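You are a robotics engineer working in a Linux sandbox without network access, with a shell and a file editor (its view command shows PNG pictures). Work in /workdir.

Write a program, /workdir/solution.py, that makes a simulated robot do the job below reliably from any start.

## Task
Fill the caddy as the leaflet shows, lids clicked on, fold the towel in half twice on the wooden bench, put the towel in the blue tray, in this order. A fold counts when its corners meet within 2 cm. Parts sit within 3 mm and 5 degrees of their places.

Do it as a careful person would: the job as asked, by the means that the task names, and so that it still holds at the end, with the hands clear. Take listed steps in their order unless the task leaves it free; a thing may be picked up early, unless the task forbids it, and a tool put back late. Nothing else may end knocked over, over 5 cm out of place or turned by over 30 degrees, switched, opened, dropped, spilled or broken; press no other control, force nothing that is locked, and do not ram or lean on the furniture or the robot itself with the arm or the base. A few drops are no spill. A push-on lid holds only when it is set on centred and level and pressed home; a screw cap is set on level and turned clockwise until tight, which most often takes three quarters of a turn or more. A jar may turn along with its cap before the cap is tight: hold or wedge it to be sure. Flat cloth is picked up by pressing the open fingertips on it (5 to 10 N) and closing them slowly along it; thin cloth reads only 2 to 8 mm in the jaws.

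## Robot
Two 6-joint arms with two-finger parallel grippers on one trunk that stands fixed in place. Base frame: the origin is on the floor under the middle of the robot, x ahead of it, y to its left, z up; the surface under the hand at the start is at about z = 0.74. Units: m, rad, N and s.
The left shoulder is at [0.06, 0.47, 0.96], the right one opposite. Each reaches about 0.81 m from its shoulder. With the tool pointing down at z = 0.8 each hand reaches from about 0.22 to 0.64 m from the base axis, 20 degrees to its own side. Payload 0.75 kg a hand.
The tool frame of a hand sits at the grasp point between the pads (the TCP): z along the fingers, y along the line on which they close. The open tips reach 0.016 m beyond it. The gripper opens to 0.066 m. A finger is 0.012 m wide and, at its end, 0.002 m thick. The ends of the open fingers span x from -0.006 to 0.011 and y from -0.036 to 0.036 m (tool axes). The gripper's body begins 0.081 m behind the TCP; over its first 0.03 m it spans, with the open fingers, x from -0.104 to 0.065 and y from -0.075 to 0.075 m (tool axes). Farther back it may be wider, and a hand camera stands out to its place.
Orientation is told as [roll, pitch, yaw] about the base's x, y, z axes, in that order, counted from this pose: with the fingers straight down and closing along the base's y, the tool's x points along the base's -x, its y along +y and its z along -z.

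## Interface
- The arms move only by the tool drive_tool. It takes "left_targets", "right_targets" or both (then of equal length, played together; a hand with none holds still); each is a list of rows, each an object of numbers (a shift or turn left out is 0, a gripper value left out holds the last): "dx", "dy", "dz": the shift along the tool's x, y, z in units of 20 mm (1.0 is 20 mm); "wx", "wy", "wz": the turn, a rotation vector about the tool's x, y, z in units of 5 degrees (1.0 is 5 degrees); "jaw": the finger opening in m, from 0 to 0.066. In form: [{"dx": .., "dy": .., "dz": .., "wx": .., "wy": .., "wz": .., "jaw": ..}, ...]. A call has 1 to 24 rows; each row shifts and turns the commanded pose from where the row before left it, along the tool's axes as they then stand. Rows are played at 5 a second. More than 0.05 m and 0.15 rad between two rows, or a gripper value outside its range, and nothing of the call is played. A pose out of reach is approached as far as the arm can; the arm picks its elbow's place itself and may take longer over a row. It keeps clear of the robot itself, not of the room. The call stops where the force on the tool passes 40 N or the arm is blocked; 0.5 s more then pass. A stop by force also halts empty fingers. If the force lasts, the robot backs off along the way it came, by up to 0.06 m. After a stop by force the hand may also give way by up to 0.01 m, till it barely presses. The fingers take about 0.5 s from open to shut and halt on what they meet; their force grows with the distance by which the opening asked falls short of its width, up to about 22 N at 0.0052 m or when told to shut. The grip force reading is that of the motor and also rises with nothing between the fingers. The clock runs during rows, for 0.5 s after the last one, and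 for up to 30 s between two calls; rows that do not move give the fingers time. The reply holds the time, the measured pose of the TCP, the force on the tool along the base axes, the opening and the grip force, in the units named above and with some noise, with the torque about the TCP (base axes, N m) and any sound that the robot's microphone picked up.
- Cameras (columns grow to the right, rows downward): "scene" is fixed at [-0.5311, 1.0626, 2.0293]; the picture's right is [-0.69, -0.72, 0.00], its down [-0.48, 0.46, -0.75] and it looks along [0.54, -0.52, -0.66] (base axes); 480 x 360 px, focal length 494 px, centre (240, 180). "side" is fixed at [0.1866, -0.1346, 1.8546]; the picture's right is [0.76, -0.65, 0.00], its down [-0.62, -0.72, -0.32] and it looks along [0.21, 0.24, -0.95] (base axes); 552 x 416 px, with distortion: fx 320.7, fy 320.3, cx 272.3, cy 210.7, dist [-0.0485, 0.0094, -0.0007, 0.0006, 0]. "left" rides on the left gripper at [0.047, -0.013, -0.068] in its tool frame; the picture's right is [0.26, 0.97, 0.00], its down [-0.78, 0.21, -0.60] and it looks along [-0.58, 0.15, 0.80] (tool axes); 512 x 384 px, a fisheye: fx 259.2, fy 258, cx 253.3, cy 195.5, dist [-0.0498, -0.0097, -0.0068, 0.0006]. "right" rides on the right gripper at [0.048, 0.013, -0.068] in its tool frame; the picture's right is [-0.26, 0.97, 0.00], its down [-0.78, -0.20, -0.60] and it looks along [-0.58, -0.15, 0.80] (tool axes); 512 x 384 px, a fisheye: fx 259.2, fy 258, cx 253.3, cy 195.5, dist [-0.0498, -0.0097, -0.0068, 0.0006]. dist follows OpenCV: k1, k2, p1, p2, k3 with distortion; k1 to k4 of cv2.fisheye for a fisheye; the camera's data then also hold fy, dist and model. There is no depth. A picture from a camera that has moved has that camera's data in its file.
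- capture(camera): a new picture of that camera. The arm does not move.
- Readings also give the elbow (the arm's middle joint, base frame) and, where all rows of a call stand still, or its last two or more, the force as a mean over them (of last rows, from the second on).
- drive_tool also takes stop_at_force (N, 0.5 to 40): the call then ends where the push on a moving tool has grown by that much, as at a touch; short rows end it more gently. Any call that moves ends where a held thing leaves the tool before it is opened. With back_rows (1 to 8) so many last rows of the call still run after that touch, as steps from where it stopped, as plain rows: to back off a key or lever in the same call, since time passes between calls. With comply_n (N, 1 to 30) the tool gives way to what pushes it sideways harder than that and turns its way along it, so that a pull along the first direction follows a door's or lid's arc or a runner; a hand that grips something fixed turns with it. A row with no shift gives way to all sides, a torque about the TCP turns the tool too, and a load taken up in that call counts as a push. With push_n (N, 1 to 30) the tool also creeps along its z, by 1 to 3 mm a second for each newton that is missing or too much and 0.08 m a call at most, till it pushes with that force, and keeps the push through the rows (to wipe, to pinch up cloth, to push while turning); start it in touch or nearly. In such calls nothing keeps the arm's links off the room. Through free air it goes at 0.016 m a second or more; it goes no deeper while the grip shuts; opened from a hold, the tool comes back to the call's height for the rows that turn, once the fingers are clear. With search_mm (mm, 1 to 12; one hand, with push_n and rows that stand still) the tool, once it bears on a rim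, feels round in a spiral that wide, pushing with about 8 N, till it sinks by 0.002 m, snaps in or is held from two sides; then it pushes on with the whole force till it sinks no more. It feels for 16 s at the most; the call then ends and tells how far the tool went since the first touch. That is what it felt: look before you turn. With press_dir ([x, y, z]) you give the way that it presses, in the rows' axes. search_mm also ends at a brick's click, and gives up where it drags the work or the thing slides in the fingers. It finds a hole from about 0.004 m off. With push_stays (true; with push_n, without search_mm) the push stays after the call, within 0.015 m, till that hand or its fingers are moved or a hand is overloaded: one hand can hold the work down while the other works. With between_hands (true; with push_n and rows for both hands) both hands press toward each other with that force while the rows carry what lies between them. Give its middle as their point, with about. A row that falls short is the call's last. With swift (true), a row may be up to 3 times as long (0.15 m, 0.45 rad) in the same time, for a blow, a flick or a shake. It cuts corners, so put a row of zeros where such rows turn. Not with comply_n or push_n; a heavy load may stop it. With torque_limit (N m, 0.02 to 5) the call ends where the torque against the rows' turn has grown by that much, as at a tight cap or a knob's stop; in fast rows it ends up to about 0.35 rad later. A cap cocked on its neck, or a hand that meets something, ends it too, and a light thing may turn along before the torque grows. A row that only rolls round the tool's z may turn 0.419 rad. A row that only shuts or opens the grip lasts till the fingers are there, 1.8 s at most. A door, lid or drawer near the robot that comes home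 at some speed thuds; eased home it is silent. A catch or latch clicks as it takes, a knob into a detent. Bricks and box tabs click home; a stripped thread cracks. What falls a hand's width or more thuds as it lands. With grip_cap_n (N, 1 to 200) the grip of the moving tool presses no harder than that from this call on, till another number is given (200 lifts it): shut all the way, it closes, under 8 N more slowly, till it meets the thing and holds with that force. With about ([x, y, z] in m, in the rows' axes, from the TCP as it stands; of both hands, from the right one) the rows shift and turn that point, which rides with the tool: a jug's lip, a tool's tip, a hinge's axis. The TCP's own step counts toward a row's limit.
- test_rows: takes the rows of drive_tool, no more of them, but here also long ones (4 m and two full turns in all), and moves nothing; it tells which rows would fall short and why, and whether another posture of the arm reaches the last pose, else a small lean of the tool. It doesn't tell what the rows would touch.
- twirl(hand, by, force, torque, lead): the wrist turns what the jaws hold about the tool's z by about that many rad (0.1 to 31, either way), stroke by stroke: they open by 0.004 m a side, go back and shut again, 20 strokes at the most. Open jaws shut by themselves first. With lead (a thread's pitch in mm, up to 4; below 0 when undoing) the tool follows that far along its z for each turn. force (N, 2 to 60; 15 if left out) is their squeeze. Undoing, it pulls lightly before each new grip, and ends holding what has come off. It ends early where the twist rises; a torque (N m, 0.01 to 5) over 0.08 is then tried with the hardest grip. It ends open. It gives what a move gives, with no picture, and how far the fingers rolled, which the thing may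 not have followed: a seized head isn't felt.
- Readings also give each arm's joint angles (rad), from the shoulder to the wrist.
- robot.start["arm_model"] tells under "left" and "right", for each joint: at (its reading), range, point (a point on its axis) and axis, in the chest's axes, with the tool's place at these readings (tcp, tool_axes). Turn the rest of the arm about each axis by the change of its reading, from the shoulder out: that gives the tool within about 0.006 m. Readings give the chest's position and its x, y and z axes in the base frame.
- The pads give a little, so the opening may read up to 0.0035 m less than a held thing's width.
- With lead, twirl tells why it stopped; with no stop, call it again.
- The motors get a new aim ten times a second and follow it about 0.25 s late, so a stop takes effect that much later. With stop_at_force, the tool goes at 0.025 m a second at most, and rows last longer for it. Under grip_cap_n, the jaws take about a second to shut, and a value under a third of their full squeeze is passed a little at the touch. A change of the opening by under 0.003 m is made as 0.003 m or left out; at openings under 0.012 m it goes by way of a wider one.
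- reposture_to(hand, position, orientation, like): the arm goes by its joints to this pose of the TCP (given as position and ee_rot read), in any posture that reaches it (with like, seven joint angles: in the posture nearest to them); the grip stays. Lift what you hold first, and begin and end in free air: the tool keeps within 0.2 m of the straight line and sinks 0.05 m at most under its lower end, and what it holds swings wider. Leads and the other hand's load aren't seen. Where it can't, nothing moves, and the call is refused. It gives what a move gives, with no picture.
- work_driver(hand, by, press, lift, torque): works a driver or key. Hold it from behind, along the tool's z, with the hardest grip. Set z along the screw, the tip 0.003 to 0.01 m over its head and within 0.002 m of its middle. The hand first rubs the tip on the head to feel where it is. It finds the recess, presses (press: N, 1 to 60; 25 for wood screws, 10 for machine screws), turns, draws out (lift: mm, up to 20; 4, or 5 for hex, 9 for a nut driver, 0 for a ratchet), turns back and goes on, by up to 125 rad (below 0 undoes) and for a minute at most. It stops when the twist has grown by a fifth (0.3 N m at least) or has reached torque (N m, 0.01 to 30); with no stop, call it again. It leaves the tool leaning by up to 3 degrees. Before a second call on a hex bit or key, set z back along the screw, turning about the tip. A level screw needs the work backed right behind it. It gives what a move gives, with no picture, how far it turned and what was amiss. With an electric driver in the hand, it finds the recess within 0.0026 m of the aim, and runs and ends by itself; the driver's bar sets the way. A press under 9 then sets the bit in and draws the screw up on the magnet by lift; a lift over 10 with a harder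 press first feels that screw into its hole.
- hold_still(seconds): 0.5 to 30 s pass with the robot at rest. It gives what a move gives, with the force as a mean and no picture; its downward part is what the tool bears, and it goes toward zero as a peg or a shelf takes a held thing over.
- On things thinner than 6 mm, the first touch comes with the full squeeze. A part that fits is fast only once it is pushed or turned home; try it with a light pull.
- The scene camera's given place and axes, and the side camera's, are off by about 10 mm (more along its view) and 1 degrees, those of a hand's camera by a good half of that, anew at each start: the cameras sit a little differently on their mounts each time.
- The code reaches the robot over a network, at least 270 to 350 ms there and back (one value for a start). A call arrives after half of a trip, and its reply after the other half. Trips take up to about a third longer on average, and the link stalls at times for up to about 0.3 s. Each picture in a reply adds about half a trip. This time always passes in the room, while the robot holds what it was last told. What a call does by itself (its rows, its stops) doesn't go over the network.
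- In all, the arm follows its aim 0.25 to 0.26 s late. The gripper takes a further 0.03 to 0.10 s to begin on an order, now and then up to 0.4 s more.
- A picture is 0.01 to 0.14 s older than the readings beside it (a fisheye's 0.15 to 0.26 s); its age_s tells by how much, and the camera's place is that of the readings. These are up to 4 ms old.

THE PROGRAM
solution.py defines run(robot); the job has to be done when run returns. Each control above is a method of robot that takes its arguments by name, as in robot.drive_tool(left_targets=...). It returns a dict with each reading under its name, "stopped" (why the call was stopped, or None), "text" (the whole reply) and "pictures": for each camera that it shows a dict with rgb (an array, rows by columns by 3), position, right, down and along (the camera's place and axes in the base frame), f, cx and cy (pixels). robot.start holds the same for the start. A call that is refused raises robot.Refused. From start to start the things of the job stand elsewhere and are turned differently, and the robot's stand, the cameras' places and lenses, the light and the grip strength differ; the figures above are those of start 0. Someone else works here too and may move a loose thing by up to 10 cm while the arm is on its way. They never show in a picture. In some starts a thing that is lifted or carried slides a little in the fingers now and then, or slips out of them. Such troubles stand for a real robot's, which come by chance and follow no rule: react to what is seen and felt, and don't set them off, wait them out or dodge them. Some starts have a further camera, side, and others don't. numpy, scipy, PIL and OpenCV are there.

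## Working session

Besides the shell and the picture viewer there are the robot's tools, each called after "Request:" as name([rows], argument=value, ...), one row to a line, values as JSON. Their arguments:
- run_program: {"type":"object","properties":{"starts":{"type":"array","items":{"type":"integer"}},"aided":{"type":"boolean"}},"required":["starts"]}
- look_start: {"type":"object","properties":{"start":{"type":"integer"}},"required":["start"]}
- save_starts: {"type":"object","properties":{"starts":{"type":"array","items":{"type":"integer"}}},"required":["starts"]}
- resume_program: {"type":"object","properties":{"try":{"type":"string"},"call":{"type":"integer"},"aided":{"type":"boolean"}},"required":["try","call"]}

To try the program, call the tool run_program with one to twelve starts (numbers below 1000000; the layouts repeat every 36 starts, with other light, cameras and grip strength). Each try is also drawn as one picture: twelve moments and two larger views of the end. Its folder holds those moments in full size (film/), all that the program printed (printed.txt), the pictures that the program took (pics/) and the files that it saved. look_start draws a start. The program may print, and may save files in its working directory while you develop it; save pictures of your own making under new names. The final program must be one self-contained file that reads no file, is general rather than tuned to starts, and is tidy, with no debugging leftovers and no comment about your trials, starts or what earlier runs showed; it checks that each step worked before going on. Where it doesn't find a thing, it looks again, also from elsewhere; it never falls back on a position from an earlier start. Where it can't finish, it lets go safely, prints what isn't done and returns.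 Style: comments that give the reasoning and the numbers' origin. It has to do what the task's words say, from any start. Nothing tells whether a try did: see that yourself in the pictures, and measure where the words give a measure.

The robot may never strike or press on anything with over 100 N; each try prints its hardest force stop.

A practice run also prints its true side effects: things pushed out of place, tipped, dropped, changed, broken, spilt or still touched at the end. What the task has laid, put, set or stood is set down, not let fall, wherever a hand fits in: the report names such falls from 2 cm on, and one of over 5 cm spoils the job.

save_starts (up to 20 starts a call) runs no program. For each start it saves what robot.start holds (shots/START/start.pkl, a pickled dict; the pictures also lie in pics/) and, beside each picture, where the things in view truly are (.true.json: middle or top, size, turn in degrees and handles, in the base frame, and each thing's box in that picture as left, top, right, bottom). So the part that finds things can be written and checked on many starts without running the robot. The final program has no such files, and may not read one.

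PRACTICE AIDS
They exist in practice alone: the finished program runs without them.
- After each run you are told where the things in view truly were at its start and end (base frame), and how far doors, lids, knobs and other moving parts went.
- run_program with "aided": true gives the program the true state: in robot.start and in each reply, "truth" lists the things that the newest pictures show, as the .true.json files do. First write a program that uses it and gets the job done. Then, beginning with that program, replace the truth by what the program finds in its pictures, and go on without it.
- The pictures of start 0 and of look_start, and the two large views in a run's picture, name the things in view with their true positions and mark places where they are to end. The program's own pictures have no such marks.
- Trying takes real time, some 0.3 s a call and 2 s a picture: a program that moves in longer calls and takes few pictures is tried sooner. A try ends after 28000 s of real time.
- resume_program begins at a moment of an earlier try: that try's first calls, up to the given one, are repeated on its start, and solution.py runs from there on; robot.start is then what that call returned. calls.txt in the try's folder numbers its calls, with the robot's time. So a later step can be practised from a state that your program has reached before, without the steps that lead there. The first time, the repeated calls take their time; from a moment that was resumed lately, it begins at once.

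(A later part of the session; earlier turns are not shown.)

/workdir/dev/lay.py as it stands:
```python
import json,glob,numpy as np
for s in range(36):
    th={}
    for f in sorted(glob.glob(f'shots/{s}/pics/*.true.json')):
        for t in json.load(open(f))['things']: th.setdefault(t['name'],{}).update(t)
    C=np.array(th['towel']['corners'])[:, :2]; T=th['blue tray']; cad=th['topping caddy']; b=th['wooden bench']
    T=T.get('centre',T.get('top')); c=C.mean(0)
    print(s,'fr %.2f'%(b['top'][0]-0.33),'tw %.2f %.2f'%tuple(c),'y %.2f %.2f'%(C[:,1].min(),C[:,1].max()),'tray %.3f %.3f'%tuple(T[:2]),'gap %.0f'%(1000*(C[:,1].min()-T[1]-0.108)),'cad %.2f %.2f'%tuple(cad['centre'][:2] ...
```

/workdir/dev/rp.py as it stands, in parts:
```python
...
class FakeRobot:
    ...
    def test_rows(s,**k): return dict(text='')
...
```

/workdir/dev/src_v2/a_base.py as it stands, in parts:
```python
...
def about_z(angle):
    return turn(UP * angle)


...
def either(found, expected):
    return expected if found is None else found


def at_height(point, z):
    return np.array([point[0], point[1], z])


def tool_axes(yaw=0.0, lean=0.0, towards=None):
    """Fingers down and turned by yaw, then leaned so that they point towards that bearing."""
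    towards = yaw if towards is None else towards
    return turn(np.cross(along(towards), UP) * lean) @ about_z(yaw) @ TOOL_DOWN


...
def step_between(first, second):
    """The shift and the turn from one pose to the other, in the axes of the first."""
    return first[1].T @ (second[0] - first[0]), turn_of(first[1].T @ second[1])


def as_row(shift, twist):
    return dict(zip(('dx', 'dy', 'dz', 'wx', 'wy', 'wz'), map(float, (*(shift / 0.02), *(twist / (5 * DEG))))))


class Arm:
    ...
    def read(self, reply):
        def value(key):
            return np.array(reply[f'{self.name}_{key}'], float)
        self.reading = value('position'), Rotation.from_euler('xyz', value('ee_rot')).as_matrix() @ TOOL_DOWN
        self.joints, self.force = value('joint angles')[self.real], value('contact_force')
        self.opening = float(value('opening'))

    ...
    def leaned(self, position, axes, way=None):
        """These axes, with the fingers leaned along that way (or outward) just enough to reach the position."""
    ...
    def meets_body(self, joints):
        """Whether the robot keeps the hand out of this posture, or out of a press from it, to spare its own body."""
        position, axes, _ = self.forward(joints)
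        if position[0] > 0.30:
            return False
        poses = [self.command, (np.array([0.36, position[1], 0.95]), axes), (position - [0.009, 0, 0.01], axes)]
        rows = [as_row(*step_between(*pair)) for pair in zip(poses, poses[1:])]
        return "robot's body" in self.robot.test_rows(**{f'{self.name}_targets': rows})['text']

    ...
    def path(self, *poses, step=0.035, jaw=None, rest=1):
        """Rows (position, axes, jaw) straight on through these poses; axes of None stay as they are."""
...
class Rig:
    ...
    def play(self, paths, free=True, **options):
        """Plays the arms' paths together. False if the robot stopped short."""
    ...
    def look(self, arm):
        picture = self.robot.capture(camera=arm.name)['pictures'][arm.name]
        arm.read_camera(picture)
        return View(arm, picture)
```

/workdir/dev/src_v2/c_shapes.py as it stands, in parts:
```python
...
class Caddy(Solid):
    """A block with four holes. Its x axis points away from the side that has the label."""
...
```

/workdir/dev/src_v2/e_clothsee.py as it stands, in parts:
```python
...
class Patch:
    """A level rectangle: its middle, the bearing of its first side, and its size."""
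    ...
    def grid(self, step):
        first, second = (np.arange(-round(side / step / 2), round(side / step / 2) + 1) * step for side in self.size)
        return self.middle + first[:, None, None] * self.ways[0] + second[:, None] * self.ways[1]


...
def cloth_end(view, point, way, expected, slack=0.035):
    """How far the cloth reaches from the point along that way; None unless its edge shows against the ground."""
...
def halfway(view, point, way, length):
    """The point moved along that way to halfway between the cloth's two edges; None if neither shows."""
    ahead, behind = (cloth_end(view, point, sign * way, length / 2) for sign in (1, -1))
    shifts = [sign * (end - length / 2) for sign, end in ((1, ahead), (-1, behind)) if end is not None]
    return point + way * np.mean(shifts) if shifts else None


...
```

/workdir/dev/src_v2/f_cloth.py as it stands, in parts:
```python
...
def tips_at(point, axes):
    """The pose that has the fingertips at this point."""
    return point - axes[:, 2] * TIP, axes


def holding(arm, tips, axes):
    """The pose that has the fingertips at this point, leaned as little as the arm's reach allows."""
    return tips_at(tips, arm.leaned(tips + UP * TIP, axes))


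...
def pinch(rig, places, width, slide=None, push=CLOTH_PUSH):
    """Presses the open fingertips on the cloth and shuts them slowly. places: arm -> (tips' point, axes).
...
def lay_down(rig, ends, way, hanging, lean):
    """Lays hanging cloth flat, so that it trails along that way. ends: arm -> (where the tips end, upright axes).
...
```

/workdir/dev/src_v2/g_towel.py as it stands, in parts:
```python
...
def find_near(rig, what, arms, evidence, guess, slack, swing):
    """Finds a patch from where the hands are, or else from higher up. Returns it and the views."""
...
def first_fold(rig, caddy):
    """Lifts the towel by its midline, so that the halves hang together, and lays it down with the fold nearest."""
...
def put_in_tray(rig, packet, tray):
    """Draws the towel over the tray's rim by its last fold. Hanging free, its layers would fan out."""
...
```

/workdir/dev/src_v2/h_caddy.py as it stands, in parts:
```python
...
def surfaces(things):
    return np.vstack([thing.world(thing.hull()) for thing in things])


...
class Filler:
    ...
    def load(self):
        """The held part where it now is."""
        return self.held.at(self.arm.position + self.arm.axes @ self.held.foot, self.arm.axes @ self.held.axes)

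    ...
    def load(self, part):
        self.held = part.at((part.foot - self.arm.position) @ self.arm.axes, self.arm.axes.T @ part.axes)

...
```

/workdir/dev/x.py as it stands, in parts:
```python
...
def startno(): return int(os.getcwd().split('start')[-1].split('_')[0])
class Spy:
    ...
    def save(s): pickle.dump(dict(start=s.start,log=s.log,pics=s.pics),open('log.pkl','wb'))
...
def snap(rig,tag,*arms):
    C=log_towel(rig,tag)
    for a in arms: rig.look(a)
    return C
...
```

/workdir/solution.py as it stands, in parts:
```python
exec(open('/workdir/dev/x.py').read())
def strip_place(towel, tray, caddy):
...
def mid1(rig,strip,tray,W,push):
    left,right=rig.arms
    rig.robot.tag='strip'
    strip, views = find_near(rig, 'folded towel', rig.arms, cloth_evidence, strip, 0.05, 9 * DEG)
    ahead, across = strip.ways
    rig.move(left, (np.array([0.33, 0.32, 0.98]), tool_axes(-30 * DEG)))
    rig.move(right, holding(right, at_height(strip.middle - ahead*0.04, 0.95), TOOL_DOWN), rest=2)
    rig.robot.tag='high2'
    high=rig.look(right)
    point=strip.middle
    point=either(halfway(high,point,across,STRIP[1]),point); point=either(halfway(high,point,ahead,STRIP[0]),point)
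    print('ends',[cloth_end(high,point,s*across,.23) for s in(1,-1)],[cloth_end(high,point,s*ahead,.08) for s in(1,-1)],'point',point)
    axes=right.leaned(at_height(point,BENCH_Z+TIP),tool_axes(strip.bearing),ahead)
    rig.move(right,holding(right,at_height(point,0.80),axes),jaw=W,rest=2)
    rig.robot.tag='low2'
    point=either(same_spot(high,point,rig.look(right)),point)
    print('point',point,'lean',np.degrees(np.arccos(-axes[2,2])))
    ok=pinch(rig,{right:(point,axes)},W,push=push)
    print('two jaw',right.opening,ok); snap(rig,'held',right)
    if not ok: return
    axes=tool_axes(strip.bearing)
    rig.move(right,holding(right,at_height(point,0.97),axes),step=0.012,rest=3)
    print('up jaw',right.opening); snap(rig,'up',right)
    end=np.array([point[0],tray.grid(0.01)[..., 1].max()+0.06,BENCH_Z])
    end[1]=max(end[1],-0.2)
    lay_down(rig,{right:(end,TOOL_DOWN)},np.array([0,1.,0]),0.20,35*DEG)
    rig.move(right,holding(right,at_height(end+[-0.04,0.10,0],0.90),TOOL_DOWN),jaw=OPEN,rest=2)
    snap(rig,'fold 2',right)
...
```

View /workdir/view/s.png

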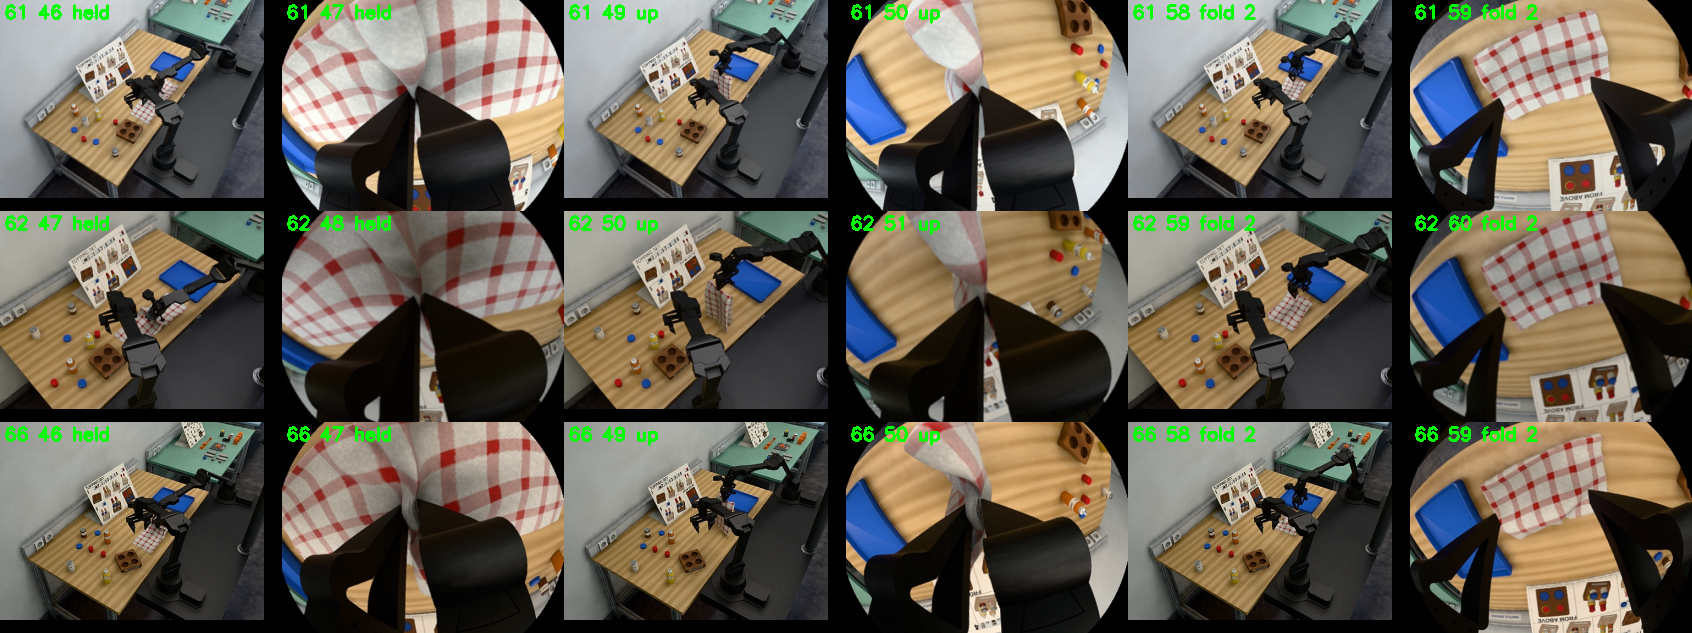

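```bash
cd /workdir; python - <<'E'
import cv2,glob,pickle,numpy as np
ims=[]
a=cv2.imread('start0/pics/000_scene.png'); print(a.shape)
L=pickle.load(open('runs/041_start64/log.pkl','rb'))
ims=[p['rgb'][...,::-1] for p in L['pics'] if p['cam']=='scene']
out=[cv2.resize(i[60:260,150:420],None,fx=3,fy=3,interpolation=cv2.INTER_CUBIC) for i in ims[:4]]
out=[np.clip(255*(o/255.)**0.55,0,255).astype(np.uint8) for o in out]
cv2.imwrite('view/s.png',np.vstack([np.hstack(out[:2]),np.hstack(out[2:4])]))
E
ls runs/041_start64/film; python dev/lay.py
```

```text
(360, 480, 3)
00_0s.png
01_12s.png
02_21s.png
03_38s.png
04_52s.png
05_62s.png
06_68s.png
07_84s.png
08_95s.png
09_105s.png
10_113s.png
11_114s.png
0 fr 0.23 tw 0.45 0.05 y -0.18 0.28 tray 0.415 -0.315 gap 24 cad 0.38 0.37
1 fr 0.23 tw 0.45 0.05 y -0.18 0.28 tray 0.415 -0.315 gap 24 cad 0.34 0.41
2 fr 0.23 tw 0.45 0.05 y -0.18 0.28 tray 0.415 -0.315 gap 24 cad 0.42 0.37
3 fr 0.18 tw 0.40 -0.00 y -0.23 0.23 tray 0.365 -0.365 gap 24 cad 0.27 0.32
4 fr 0.23 tw 0.41 0.05 y -0.19 0.29 tray 0.415 -0.315 gap 19 cad 0.31 0.41
5 fr 0.23 tw 0.40 0.05 y -0.19 0.28 tray 0.415 -0.315 gap 21 cad 0.33 0.36
6 fr 0.23 tw 0.45 0.05 y -0.18 0.28 tray 0.415 -0.315 gap 24 cad 0.34 0.37
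7 fr 0.28 tw 0.53 -0.01 y -0.25 0.22 tray 0.465 -0.365 gap 11 cad 0.37 0.35
8 fr 0.23 tw 0.44 -0.06 y -0.29 0.17 tray 0.415 -0.415 gap 15 cad 0.32 0.34
9 fr 0.23 tw 0.41 0.05 y -0.19 0.29 tray 0.415 -0.315 gap 16 cad 0.35 0.38
10 fr 0.23 tw 0.43 0.04 y -0.19 0.28 tray 0.415 -0.315 gap 15 cad 0.34 0.38
11 fr 0.23 tw 0.42 0.06 y -0.18 0.30 tray 0.415 -0.315 gap 26 cad 0.33 0.40
12 fr 0.23 tw 0.46 0.04 y -0.20 0.28 tray 0.415 -0.315 gap 12 cad 0.33 0.36
13 fr 0.23 tw 0.45 -0.00 y -0.23 0.23 tray 0.415 -0.365 gap 24 cad 0.33 0.33
14 fr 0.28 tw 0.52 -0.01 y -0.24 0.23 tray 0.465 -0.365 gap 14 cad 0.38 0.34
15 fr 0.23 tw 0.45 0.05 y -0.18 0.28 tray 0.415 -0.315 gap 24 cad 0.33 0.45
16 fr 0.28 tw 0.48 0.01 y -0.23 0.24 tray 0.465 -0.365 gap 32 cad 0.40 0.37
17 fr 0.28 tw 0.52 -0.01 y -0.24 0.23 tray 0.465 -0.365 gap 16 cad 0.37 0.38
18 fr 0.28 tw 0.47 0.02 y -0.21 0.25 tray 0.465 -0.365 gap 42 cad 0.43 0.33
19 fr 0.23 tw 0.49 0.06 y -0.19 0.30 tray 0.415 -0.315 gap 21 cad 0.33 0.38
20 fr 0.23 tw 0.44 0.04 y -0.19 0.28 tray 0.415 -0.315 gap 14 cad 0.31 0.37
21 fr 0.23 tw 0.45 0.05 y -0.18 0.28 tray 0.415 -0.315 gap 24 cad 0.33 0.41
22 fr 0.28 tw 0.54 -0.00 y -0.24 0.24 tray 0.465 -0.365 gap 18 cad 0.39 0.34
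23 fr 0.23 tw 0.47 0.06 y -0.18 0.29 tray 0.415 -0.315 gap 28 cad 0.34 0.39
24 fr 0.23 tw 0.45 0.05 y -0.18 0.28 tray 0.415 -0.315 gap 24 cad 0.32 0.38
25 fr 0.23 tw 0.47 0.07 y -0.17 0.30 tray 0.415 -0.315 gap 37 cad 0.36 0.37
26 fr 0.23 tw 0.45 0.05 y -0.18 0.28 tray 0.415 -0.315 gap 24 cad 0.36 0.39
27 fr 0.18 tw 0.45 0.01 y -0.22 0.25 tray 0.365 -0.365 gap 34 cad 0.27 0.35
28 fr 0.28 tw 0.46 0.00 y -0.24 0.24 tray 0.465 -0.365 gap 21 cad 0.36 0.35
29 fr 0.28 tw 0.53 -0.01 y -0.24 0.22 tray 0.465 -0.365 gap 14 cad 0.38 0.38
30 fr 0.23 tw 0.43 0.06 y -0.18 0.29 tray 0.415 -0.315 gap 31 cad 0.37 0.39
31 fr 0.18 tw 0.39 0.04 y -0.19 0.28 tray 0.365 -0.315 gap 18 cad 0.26 0.38
32 fr 0.23 tw 0.45 0.05 y -0.18 0.28 tray 0.415 -0.315 gap 24 cad 0.31 0.37
33 fr 0.23 tw 0.41 0.05 y -0.18 0.29 tray 0.415 -0.315 gap 23 cad 0.33 0.38
34 fr 0.28 tw 0.50 -0.00 y -0.23 0.23 tray 0.465 -0.365 gap 24 cad 0.40 0.35
35 fr 0.23 tw 0.45 0.05 y -0.18 0.28 tray 0.415 -0.315 gap 24 cad 0.38 0.37
```

View /workdir/view/s.png

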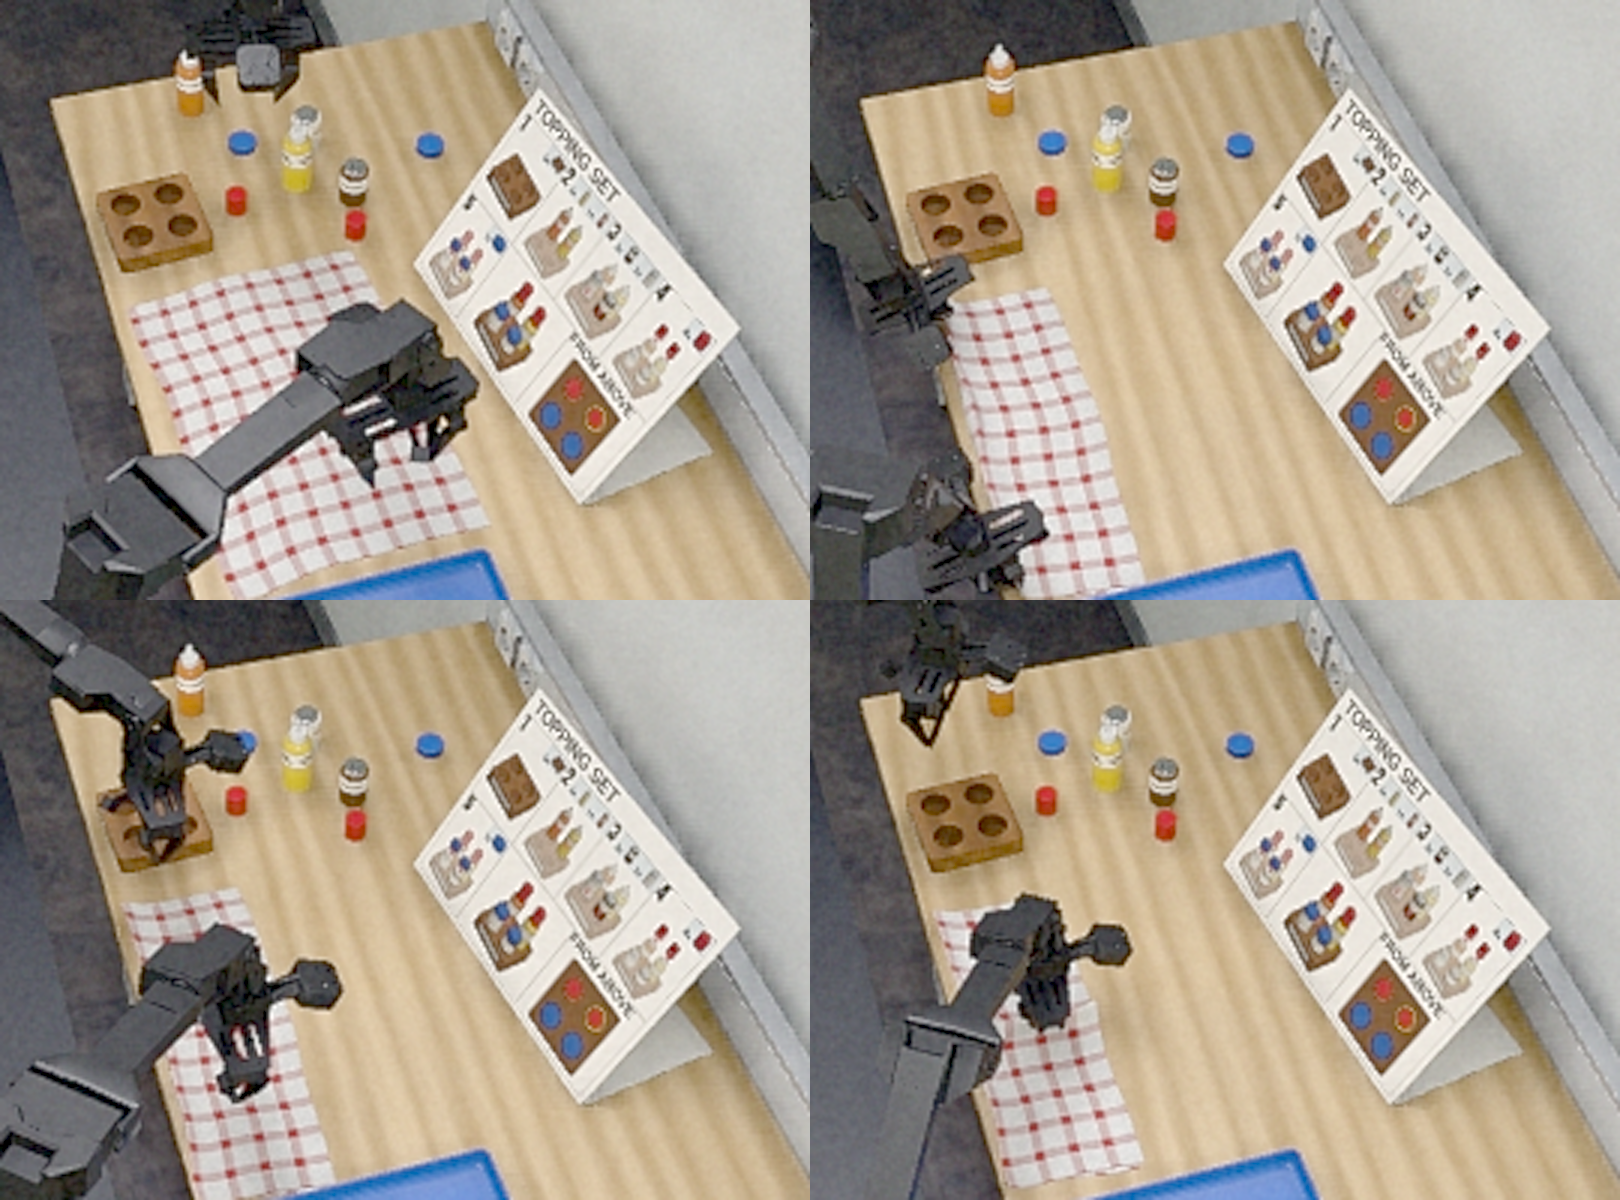

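```bash
cd /workdir; cat > dev/sol_probe2.py <<'E'
exec(open('/workdir/dev/x.py').read())
def run(robot):
    sp=Spy(robot); rig=Rig(sp); L,R=rig.arms
    def test(pl,pr,tag):
        rows={}
        for a,p in ((L,pl),(R,pr)):
            poses=[a.command]+p
            rows[a.name+'_targets']=[dict(as_row(*step_between(*q)),jaw=0.044) for q in zip(poses,poses[1:])]
        t=robot.test_rows(**rows)['text']; print(tag,'|',t.replace('\n',' ')[:330])
    rig.play({L:L.path((np.array([0.42,0.2,0.92]),TOOL_DOWN)),R:R.path((np.array([0.33,-0.15,0.92]),TOOL_DOWN))})
    for xn in (0.307,0.33):
      for yaw in (0,179):
        for aF in (0,10,20):
            for aN in (0,15,25,35,42):
                if xn>0.31 and aF!=20: continue
                F=tips_at(np.array([xn+0.118,0.02,0.742]),tool_axes(0,aF*DEG,0)); N=tips_at(np.array([xn,0.02,0.742]),tool_axes(yaw*DEG,aN*DEG,0))
                test([(F[0]+[0,0.1,0.06],F[1]),(F[0]+[0,0,0.06],F[1]),F],[(N[0]+[0,-0.1,0.06],N[1]),(N[0]+[0,0,0.06],N[1]),N],f'xn {xn} yaw {yaw} F {aF} N {aN}')
    sp.save()
E
cp dev/sol_probe2.py solution.py
```

```text
(no output)
```

Request:
run_program(starts=[69], aided=true)

```text
start 69: the program ran to its end; ended at 15 s after 41 calls; force stops 0; side effects: none; picture: runs/042_start69/film.png
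truly, at the start (base frame, m): topping caddy middle [0.328, 0.375, 0.755], turned -96.0 degrees; syrup bottle middle [0.746, 0.447, 0.799], turned 85.0 degrees; oil bottle middle [0.448, 0.441, 0.799], turned -83.0 degrees; sugar shaker middle [0.362, 0.579, 0.772], turned -167.0 degrees; cocoa shaker middle [0.586, 0.347, 0.772], turned 28.0 degrees; bottle lid middle [0.609, 0.415, 0.757], turned -77.0 degrees; bottle lid middle [0.523, 0.576, 0.757], turned 178.0 degrees; shaker lid middle [0.46, 0.333, 0.747], turned -105.0 degrees; shaker lid middle [0.594, 0.483, 0.747], turned -65.0 degrees; towel middle [0.411, 0.057, 0.741], its own corners [[0.239, -0.172, 0.741], [0.557, -0.184, 0.741], [0.576, 0.278, 0.741], [0.259, 0.289, 0.743]], 100% lying open; wooden bench top [0.56, 0.05, 0.74], turned -90.0 degrees; blue tray top [0.415, -0.315, 0.745], turned -90.0 degrees; blue tray middle [0.415, -0.315, 0.755], turned -90.0 degrees
truly, at the end (base frame, m): topping caddy middle [0.328, 0.375, 0.755], turned -96.0 degrees; syrup bottle middle [0.746, 0.447, 0.799], turned 85.0 degrees; oil bottle middle [0.448, 0.441, 0.799], turned -83.0 degrees; sugar shaker middle [0.362, 0.579, 0.772], turned -167.0 degrees; cocoa shaker middle [0.586, 0.347, 0.772], turned 28.0 degrees; bottle lid middle [0.609, 0.415, 0.757], turned -77.0 degrees; bottle lid middle [0.523, 0.576, 0.757], turned 178.0 degrees; shaker lid middle [0.46, 0.333, 0.747], turned -105.0 degrees; shaker lid middle [0.594, 0.483, 0.747], turned -65.0 degrees; towel middle [0.411, 0.057, 0.741], its own corners [[0.239, -0.172, 0.741], [0.557, -0.184, 0.741], [0.576, 0.278, 0.741], [0.259, 0.289, 0.743]], 100% lying open; wooden bench top [0.56, 0.05, 0.74], turned -90.0 degrees; blue tray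 top [0.415, -0.315, 0.745], turned -90.0 degrees; blue tray middle [0.415, -0.315, 0.755], turned -90.0 degrees; topping set leaflet middle [0.769, 0.012, 0.873], turned -95.0 degrees
```

```bash
cd /workdir; cat runs/042_start69/out.txt | cut -c1-300
```

```text
xn 0.307 yaw 0 F 0 N 0 | left hand would fall short: row 2, 3 (row 2: the arm would meet the other arm; short by 0.025 m and 0.0 rad; another posture of the arm reaches the last pose) right hand would fall short: row 2, 3 (row 2: the arm would meet the other arm; short by 0.02 m and 0.0 rad; another
xn 0.307 yaw 0 F 0 N 15 | every row is in reach
xn 0.307 yaw 0 F 0 N 25 | every row is in reach
xn 0.307 yaw 0 F 0 N 35 | every row is in reach
xn 0.307 yaw 0 F 0 N 42 | every row is in reach
xn 0.307 yaw 0 F 10 N 0 | left hand would fall short: row 2, 3 (row 2: the arm would meet the other arm; short by 0.031 m and 0.0 rad; another posture of the arm reaches the last pose) right hand would fall short: row 2, 3 (row 2: the arm would meet the other arm; short by 0.04 m and 0.0 rad; anothe
xn 0.307 yaw 0 F 10 N 15 | left hand would fall short: row 2 (row 2: the arm would meet the other arm; short by 0.021 m and 0.0 rad; another posture of the arm reaches the last pose) right hand would fall short: row 2 (row 2: the arm would meet the other arm; short by 0.021 m and 0.0 rad; another po
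xn 0.307 yaw 0 F 10 N 25 | every row is in reach
xn 0.307 yaw 0 F 10 N 35 | every row is in reach
xn 0.307 yaw 0 F 10 N 42 | every row is in reach
xn 0.307 yaw 0 F 20 N 0 | left hand would fall short: row 2, 3 (row 2: the arm would meet the other arm; short by 0.036 m and 0.0 rad; another posture of the arm reaches the last pose) right hand would fall short: row 2, 3 (row 2: the arm would meet the other arm; short by 0.03 m and 0.0 rad; anothe
xn 0.307 yaw 0 F 20 N 15 | left hand would fall short: row 2, 3 (row 2: the arm would meet the other arm; short by 0.04 m and 0.0 rad; another posture of the arm reaches the last pose) right hand would fall short: row 2, 3 (row 2: the arm would meet the other arm; short by 0.03 m and 0.0 rad; anothe
xn 0.307 yaw 0 F 20 N 25 | left hand would fall short: row 2, 3 (row 2: the arm would meet the other arm; short by 0.035 m and 0.0 rad; another posture of the arm reaches the last pose) right hand would fall short: row 2, 3 (row 2: the arm would meet the other arm; short by 0.03 m and 0.0 rad; anoth
xn 0.307 yaw 0 F 20 N 35 | every row is in reach
xn 0.307 yaw 0 F 20 N 42 | every row is in reach
xn 0.307 yaw 179 F 0 N 0 | every row is in reach
xn 0.307 yaw 179 F 0 N 15 | every row is in reach
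xn 0.307 yaw 179 F 0 N 25 | right hand would fall short: row 3 (row 3: the arm would meet the robot's body; short by 0.024 m and 0.0 rad; no clear posture reaches the last pose from here; it does with the tool turned by [0.0, 0.262, 0.0] rad about the base axes)
xn 0.307 yaw 179 F 0 N 35 | right hand would fall short: row 3 (row 3: the arm would meet the robot's body; short by 0.048 m and 0.0 rad; no clear posture reaches the last pose from here; it does with the tool turned by [0.0, 0.524, 0.0] rad about the base axes)
xn 0.307 yaw 179 F 0 N 42 | right hand would fall short: row 1, 2, 3 (row 1: the arm would meet the robot's body; short by 0.01 m and 0.227 rad; no clear posture reaches the last pose from here; it does with the tool turned by [0.0, 0.524, 0.0] rad about the base axes)
xn 0.307 yaw 179 F 10 N 0 | left hand would fall short: row 2, 3 (row 2: the arm would meet the other arm; short by 0.006 m and 0.0 rad; another posture of the arm reaches the last pose)
xn 0.307 yaw 179 F 10 N 15 | every row is in reach
xn 0.307 yaw 179 F 10 N 25 | right hand would fall short: row 3 (row 3: the arm would meet the robot's body; short by 0.024 m and 0.0 rad; no clear posture reaches the last pose from here; it does with the tool turned by [0.0, 0.262, 0.0] rad about the base axes)
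xn 0.307 yaw 179 F 10 N 35 | right hand would fall short: row 3 (row 3: the arm would meet the robot's body; short by 0.048 m and 0.0 rad; no clear posture reaches the last pose from here; it does with the tool turned by [0.0, 0.524, 0.0] rad about the base axes)
xn 0.307 yaw 179 F 10 N 42 | right hand would fall short: row 1, 2, 3 (row 1: the arm would meet the robot's body; short by 0.01 m and 0.227 rad; no clear posture reaches the last pose from here; it does with the tool turned by [0.0, 0.524, 0.0] rad about the base axes)
xn 0.307 yaw 179 F 20 N 0 | left hand would fall short: row 2, 3 (row 2: the arm would meet the other arm; short by 0.024 m and 0.0 rad; another posture of the arm reaches the last pose) right hand would fall short: row 2, 3 (row 2: the arm would meet the other arm; short by 0.032 m and 0.0 rad; ano
xn 0.307 yaw 179 F 20 N 15 | every row is in reach
xn 0.307 yaw 179 F 20 N 25 | right hand would fall short: row 3 (row 3: the arm would meet the robot's body; short by 0.024 m and 0.0 rad; no clear posture reaches the last pose from here; it does with the tool turned by [0.0, 0.262, 0.0] rad about the base axes)
xn 0.307 yaw 179 F 20 N 35 | right hand would fall short: row 3 (row 3: the arm would meet the robot's body; short by 0.048 m and 0.0 rad; no clear posture reaches the last pose from here; it does with the tool turned by [0.0, 0.524, 0.0] rad about the base axes)
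xn 0.307 yaw 179 F 20 N 42 | right hand would fall short: row 1, 2, 3 (row 1: the arm would meet the robot's body; short by 0.01 m and 0.227 rad; no clear posture reaches the last pose from here; it does with the tool turned by [0.0, 0.524, 0.0] rad about the base axes)
xn 0.33 yaw 0 F 20 N 0 | left hand would fall short: row 2, 3 (row 2: the arm would meet the other arm; short by 0.037 m and 0.0 rad; another posture of the arm reaches the last pose) right hand would fall short: row 2, 3 (row 2: the arm would meet the other arm; short by 0.03 m and 0.0 rad; another
xn 0.33 yaw 0 F 20 N 15 | left hand would fall short: row 2, 3 (row 2: the arm would meet the other arm; short by 0.04 m and 0.0 rad; another posture of the arm reaches the last pose) right hand would fall short: row 2, 3 (row 2: the arm would meet the other arm; short by 0.03 m and 0.0 rad; another
xn 0.33 yaw 0 F 20 N 25 | left hand would fall short: row 2, 3 (row 2: the arm would meet the other arm; short by 0.035 m and 0.0 rad; another posture of the arm reaches the last pose) right hand would fall short: row 2, 3 (row 2: the arm would meet the other arm; short by 0.03 m and 0.0 rad; anothe
xn 0.33 yaw 0 F 20 N 35 | left hand would fall short: row 2, 3 (row 2: the arm would meet the other arm; short by 0.012 m and 0.0 rad; another posture of the arm reaches the last pose) right hand would fall short: row 2, 3 (row 2: the arm would meet the other arm; short by 0.01 m and 0.0 rad; anothe
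xn 0.33 yaw 0 F 20 N 42 | every row is in reach
xn 0.33 yaw 179 F 20 N 0 | left hand would fall short: row 2, 3 (row 2: the arm would meet the other arm; short by 0.033 m and 0.0 rad; another posture of the arm reaches the last pose) right hand would fall short: row 2, 3 (row 2: the arm would meet the other arm; short by 0.023 m and 0.0 rad; anot
xn 0.33 yaw 179 F 20 N 15 | every row is in reach
xn 0.33 yaw 179 F 20 N 25 | right hand would fall short: row 3 (row 3: the arm would meet the robot's body; short by 0.011 m and 0.0 rad; no clear posture reaches the last pose from here; it does with the tool turned by [0.0, 0.262, 0.0] rad about the base axes)
xn 0.33 yaw 179 F 20 N 35 | right hand would fall short: row 3 (row 3: the arm would meet the robot's body; short by 0.045 m and 0.0 rad; no clear posture reaches the last pose from here; it does with the tool turned by [0.0, 0.262, 0.0] rad about the base axes)
xn 0.33 yaw 179 F 20 N 42 | right hand would fall short: row 1, 2, 3 (row 1: the arm would meet the robot's body; short by 0.007 m and 0.175 rad; no clear posture reaches the last pose from here; it does with the tool turned by [0.0, 0.524, 0.0] rad about the base axes)
```

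```bash
cd /workdir; cat > dev/sol_mid.py <<'E'
exec(open('/workdir/dev/x.py').read())
def strip_place(towel, tray, caddy):
    right = tray.grid(0.01)[..., 1].max() + 0.012 + TOWEL[1] / 2
    left = surfaces([caddy])[:, 1].min() - 0.02 - TOWEL[1] / 2
    y = np.clip(0.04, right, left) if right < left else (left + right) / 2
    return np.array([max(0.29, tray.middle[0] - 0.165), y, BENCH_Z])
def mid2(rig,strip,tray,W,insets):
    left,right=rig.arms
    rig.robot.tag='strip'
    strip, views = find_near(rig, 'folded towel', rig.arms, cloth_evidence, strip, 0.05, 9 * DEG)
    ahead, across = strip.ways
    rig.play({arm: arm.path(holding(arm, at_height(strip.middle - ahead*0.03 + across*arm.side*0.10, 0.95), TOOL_DOWN), rest=2) for arm in rig.arms})
    rig.robot.tag='high2'
    points={}
    for arm in rig.arms:
        view=rig.look(arm); out=ahead*arm.side
        point=strip.middle+out*(STRIP[0]/2-0.04)
        print(arm.name,'ends',[cloth_end(view,point,s*across,.23) for s in(1,-1)],cloth_end(view,point,out,.04))
        point=either(halfway(view,point,across,STRIP[1]),point)
        points[arm]=point+out*(either(cloth_end(view,point,out,0.04),0.04)-insets[arm.name])
    axes={left:left.leaned(at_height(points[left],BENCH_Z+TIP),tool_axes(strip.bearing),ahead)}
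    lean=math.acos(-axes[left][2,2])
    axes[right]=tool_axes(strip.bearing,min(40*DEG,lean+24*DEG))
    print('points',points[left],points[right],'lean',lean/DEG)
    rig.play({arm: arm.path(holding(arm,at_height(points[arm]+across*arm.side*0.09,0.86),axes[arm]),holding(arm,at_height(points[arm],0.80),axes[arm]),jaw=W,rest=2) for arm in rig.arms})
    rig.robot.tag='low2'; rig.look(left); rig.look(right)
    ok=pinch(rig,{arm:(points[arm],axes[arm]) for arm in rig.arms},W)
    print('two jaw',left.opening,right.opening,ok); snap(rig,'held',left,right)
    if not ok: return
    half=np.linalg.norm(points[left]-points[right])/2-0.001
    mid=(points[left]+points[right])/2
    axes={left:TOOL_DOWN,right:tool_axes(0,32*DEG)}
    end=np.array([mid[0],-0.10,BENCH_Z])
    rig.play({arm: arm.path(holding(arm,at_height(mid+AHEAD*arm.side*half+[0,0.02,0],0.90),axes[arm]),step=0.012,rest=0) for arm in rig.arms})
    lay_down(rig,{arm:(end+AHEAD*arm.side*half,axes[arm]) for arm in rig.arms},np.array([0,1.,0]),0.21,0)
    rig.play({left:left.path((np.array([0.36,0.25,0.97]),TOOL_DOWN),jaw=OPEN),right:right.path((right.goal[0]+UP*0.03,None),holding(right,at_height(end+[-0.04,0.04,0],0.92),TOOL_DOWN),jaw=OPEN,rest=2)})
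    snap(rig,'fold 2',right)
    return Patch(end+[0,0.095,0.004],0,PACKET)
def run(robot):
    global PACKET_PINCH,PACKET_TILT
    sp=Spy(robot); rig=Rig(sp); n=startno()
    t=[t for t in robot.start['truth'] if 'caddy' in t['name']]
    caddy=Caddy(at_height(t[0]['centre'],.74),about_z((t[0]['yaw']+90)*DEG)) if t else Caddy([0.35,0.4,.74])
    W=[0.040,0.044][n%2]; insets=dict(left=0.020,right=[0.022,0.032][n//2%2]); print('VAR',W,insets)
    PACKET_PINCH,PACKET_TILT=0.038,-3
    try:
        strip,tray=first_fold(rig,caddy); packet=mid2(rig,strip,tray,W,insets)
        if packet: put_in_tray(rig,packet,tray)
    finally: sp.save()
E
cp dev/sol_mid.py solution.py
```

```text
(no output)
```

Request:
run_program(starts=[72,73,74,75], aided=true)

```text
start 72: the program ran to its end; ended at 146 s after 83 calls; force stops 0; side effects: none; picture: runs/043_start72/film.png
truly, at the start (base frame, m): topping caddy middle [0.378, 0.372, 0.755], turned -93.0 degrees; syrup bottle middle [0.579, 0.334, 0.799], turned -173.0 degrees; oil bottle middle [0.546, 0.628, 0.799], turned -78.0 degrees; sugar shaker middle [0.42, 0.554, 0.772], turned -99.0 degrees; cocoa shaker middle [0.645, 0.557, 0.772], turned 7.0 degrees; bottle lid middle [0.398, 0.484, 0.757], turned -155.0 degrees; bottle lid middle [0.355, 0.554, 0.757], turned 43.0 degrees; shaker lid middle [0.754, 0.345, 0.747], turned -170.0 degrees; shaker lid middle [0.609, 0.406, 0.747], turned -11.0 degrees; towel middle [0.452, 0.054, 0.741], its own corners [[0.286, -0.179, 0.741], [0.604, -0.183, 0.741], [0.611, 0.279, 0.741], [0.294, 0.282, 0.743]], 100% lying open; wooden bench top [0.56, 0.05, 0.74], turned -90.0 degrees; blue tray top [0.415, -0.315, 0.745], turned -90.0 degrees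; blue tray middle [0.415, -0.315, 0.755], turned -90.0 degrees
truly, at the end (base frame, m): topping caddy middle [0.378, 0.372, 0.755], turned -93.0 degrees; syrup bottle middle [0.579, 0.334, 0.799], turned -173.0 degrees; oil bottle middle [0.546, 0.628, 0.799], turned -78.0 degrees; sugar shaker middle [0.42, 0.554, 0.772], turned -99.0 degrees; cocoa shaker middle [0.645, 0.557, 0.772], turned 7.0 degrees; bottle lid middle [0.398, 0.484, 0.757], turned -155.0 degrees; bottle lid middle [0.355, 0.554, 0.757], turned 43.0 degrees; shaker lid middle [0.754, 0.345, 0.747], turned -170.0 degrees; shaker lid middle [0.609, 0.406, 0.747], turned -11.0 degrees; towel middle [0.371, -0.304, 0.758], its own corners [[0.251, -0.188, 0.741], [0.498, -0.252, 0.749], [0.522, -0.228, 0.746], [0.352, -0.168, 0.758]], 32% lying open; wooden bench top [0.56, 0.05, 0.74], turned -90.0 degrees; blue tray top [0.415, -0.315, 0.745], turned -90.0 degrees; blue tray middle [0.415, -0.315, 0.755], turned -90.0 degrees

start 73: the program ran to its end; ended at 150 s after 83 calls; force stops 0; side effects: none; picture: runs/043_start73/film.png
truly, at the start (base frame, m): topping caddy middle [0.335, 0.405, 0.755], turned -89.0 degrees; syrup bottle middle [0.757, 0.385, 0.799], turned -43.0 degrees; oil bottle middle [0.587, 0.401, 0.799], turned 126.0 degrees; sugar shaker middle [0.555, 0.505, 0.772], turned 92.0 degrees; cocoa shaker middle [0.484, 0.4, 0.772], turned -149.0 degrees; bottle lid middle [0.525, 0.315, 0.757], turned 18.0 degrees; bottle lid middle [0.649, 0.578, 0.757], turned 133.0 degrees; shaker lid middle [0.278, 0.556, 0.747], turned -27.0 degrees; shaker lid middle [0.446, 0.489, 0.747], turned 150.0 degrees; towel middle [0.452, 0.054, 0.741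], its own corners [[0.286, -0.179, 0.741], [0.604, -0.183, 0.741], [0.611, 0.279, 0.741], [0.294, 0.282, 0.743]], 100% lying open; wooden bench top [0.56, 0.05, 0.74], turned -90.0 degrees; blue tray top [0.415, -0.315, 0.745], turned -90.0 degrees; blue tray middle [0.415, -0.315, 0.755], turned -90.0 degrees
truly, at the end (base frame, m): topping caddy middle [0.335, 0.405, 0.755], turned -89.0 degrees; syrup bottle middle [0.757, 0.385, 0.799], turned -43.0 degrees; oil bottle middle [0.587, 0.401, 0.799], turned 126.0 degrees; sugar shaker middle [0.555, 0.505, 0.772], turned 92.0 degrees; cocoa shaker middle [0.484, 0.4, 0.772], turned -149.0 degrees; bottle lid middle [0.525, 0.315, 0.757], turned 18.0 degrees; bottle lid middle [0.649, 0.578, 0.757], turned 133.0 degrees; shaker lid middle [0.278, 0.556, 0.747], turned -27.0 degrees; shaker lid middle [0.446, 0.489, 0.747], turned 150.0 degrees; towel middle [0.365, -0.323, 0.755], its own corners [[0.359, -0.213, 0.746], [0.459, -0.222, 0.746], [0.464, -0.225, 0.747], [0.383, -0.212, 0.766]], 27% lying open; wooden bench top [0.56, 0.05, 0.74], turned -90.0 degrees; blue tray top [0.415, -0.315, 0.745], turned -90.0 degrees; blue tray middle [0.415, -0.315, 0.755], turned -90.0 degrees

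start 74: the program ran to its end; ended at 147 s after 83 calls; force stops 0; side effects: none; picture: runs/043_start74/film.png
truly, at the start (base frame, m): topping caddy middle [0.423, 0.366, 0.755], turned -88.0 degrees; syrup bottle middle [0.606, 0.498, 0.799], turned -50.0 degrees; oil bottle middle [0.54, 0.392, 0.799], turned 175.0 degrees; sugar shaker middle [0.693, 0.428, 0.772], turned 12.0 degrees; cocoa shaker middle [0.63, 0.382, 0.772], turned 100.0 degrees; bottle lid middle [0.324, 0.53, 0.757], turned -134.0 degrees; bottle lid middle [0.424, 0.567, 0.757], turned 80.0 degrees; shaker lid middle [0.526, 0.541, 0.747], turned 5.0 degrees; shaker lid middle [0.57, 0.312, 0.747], turned -76.0 degrees; towel middle [0.452, 0.054, 0.741], its own corners [[0.286, -0.179, 0.741], [0.604, -0.183, 0.741], [0.611, 0.279, 0.741], [0.294, 0.282, 0.743]], 100% lying open; wooden bench top [0.56, 0.05, 0.74], turned -90.0 degrees; blue tray top [0.415, -0.315, 0.745], turned -90.0 degrees; blue tray middle [0.415, -0.315, 0.755], turned -90.0 degrees; topping set leaflet middle [0.761, 0.103, 0.873], turned -96.0 degrees
truly, at the end (base frame, m): topping caddy middle [0.423, 0.366, 0.755], turned -88.0 degrees; syrup bottle middle [0.606, 0.498, 0.799], turned -50.0 degrees; oil bottle middle [0.54, 0.392, 0.799], turned 175.0 degrees; sugar shaker middle [0.693, 0.428, 0.772], turned 12.0 degrees; cocoa shaker middle [0.63, 0.382, 0.772], turned 100.0 degrees; bottle lid middle [0.324, 0.53, 0.757], turned -134.0 degrees; bottle lid middle [0.424, 0.567, 0.757], turned 80.0 degrees; shaker lid middle [0.526, 0.541, 0.747], turned 5.0 degrees; shaker lid middle [0.57, 0.312, 0.747], turned -76.0 degrees; towel middle [0.359, -0.292, 0.759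], its own corners [[0.29, -0.159, 0.741], [0.469, -0.234, 0.746], [0.473, -0.212, 0.752], [0.371, -0.187, 0.741]], 31% lying open; wooden bench top [0.56, 0.05, 0.74], turned -90.0 degrees; blue tray top [0.415, -0.315, 0.745], turned -90.0 degrees; blue tray middle [0.415, -0.315, 0.755], turned -90.0 degrees; topping set leaflet middle [0.761, 0.103, 0.873], turned -96.0 degrees

start 75: the program ran to its end; ended at 164 s after 90 calls; force stops 0; side effects: none; picture: runs/043_start75/film.png
truly, at the start (base frame, m): topping caddy middle [0.272, 0.323, 0.755], turned -91.0 degrees; syrup bottle middle [0.478, 0.332, 0.799], turned 111.0 degrees; oil bottle middle [0.568, 0.429, 0.799], turned 66.0 degrees; sugar shaker middle [0.389, 0.399, 0.772], turned 84.0 degrees; cocoa shaker middle [0.486, 0.532, 0.772], turned -131.0 degrees; bottle lid middle [0.453, 0.457, 0.757], turned 95.0 degrees; bottle lid middle [0.381, 0.472, 0.757], turned 12.0 degrees; shaker lid middle [0.383, 0.283, 0.747], turned -26.0 degrees; shaker lid middle [0.645, 0.349, 0.747], turned -134.0 degrees; towel middle [0.402, 0.004, 0.741], its own corners [[0.236, -0.229, 0.741], [0.554, -0.233, 0.741], [0.561, 0.229, 0.741], [0.244, 0.232, 0.743]], 100% lying open; wooden bench top [0.51, 0.0, 0.74], turned -90.0 degrees; blue tray top [0.365, -0.365, 0.745], turned -90.0 degrees
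truly, at the end (base frame, m): topping caddy middle [0.272, 0.323, 0.755], turned -91.0 degrees; syrup bottle middle [0.478, 0.332, 0.799], turned 111.0 degrees; oil bottle middle [0.568, 0.429, 0.799], turned 66.0 degrees; sugar shaker middle [0.389, 0.399, 0.772], turned 84.0 degrees; cocoa shaker middle [0.486, 0.532, 0.772], turned -131.0 degrees; bottle lid middle [0.453, 0.457, 0.757], turned 95.0 degrees; bottle lid middle [0.381, 0.472, 0.757], turned 12.0 degrees; shaker lid middle [0.383, 0.283, 0.747], turned -26.0 degrees; shaker lid middle [0.645, 0.349, 0.747], turned -134.0 degrees; towel middle [0.344, -0.346, 0.759], its own corners [[0.324, -0.231, 0.775], [0.481, -0.284, 0.747], [0.455, -0.273, 0.748], [0.361, -0.219, 0.785]], 31% lying open; wooden bench top [0.51, 0.0, 0.74], turned -90.0 degrees; blue tray top [0.365, -0.365, 0.745], turned -90.0 degrees; blue tray middle [0.365, -0.365, 0.755], turned -90.0 degrees; topping set leaflet middle [0.728, 0.064, 0.873], turned -96.0 degrees
```

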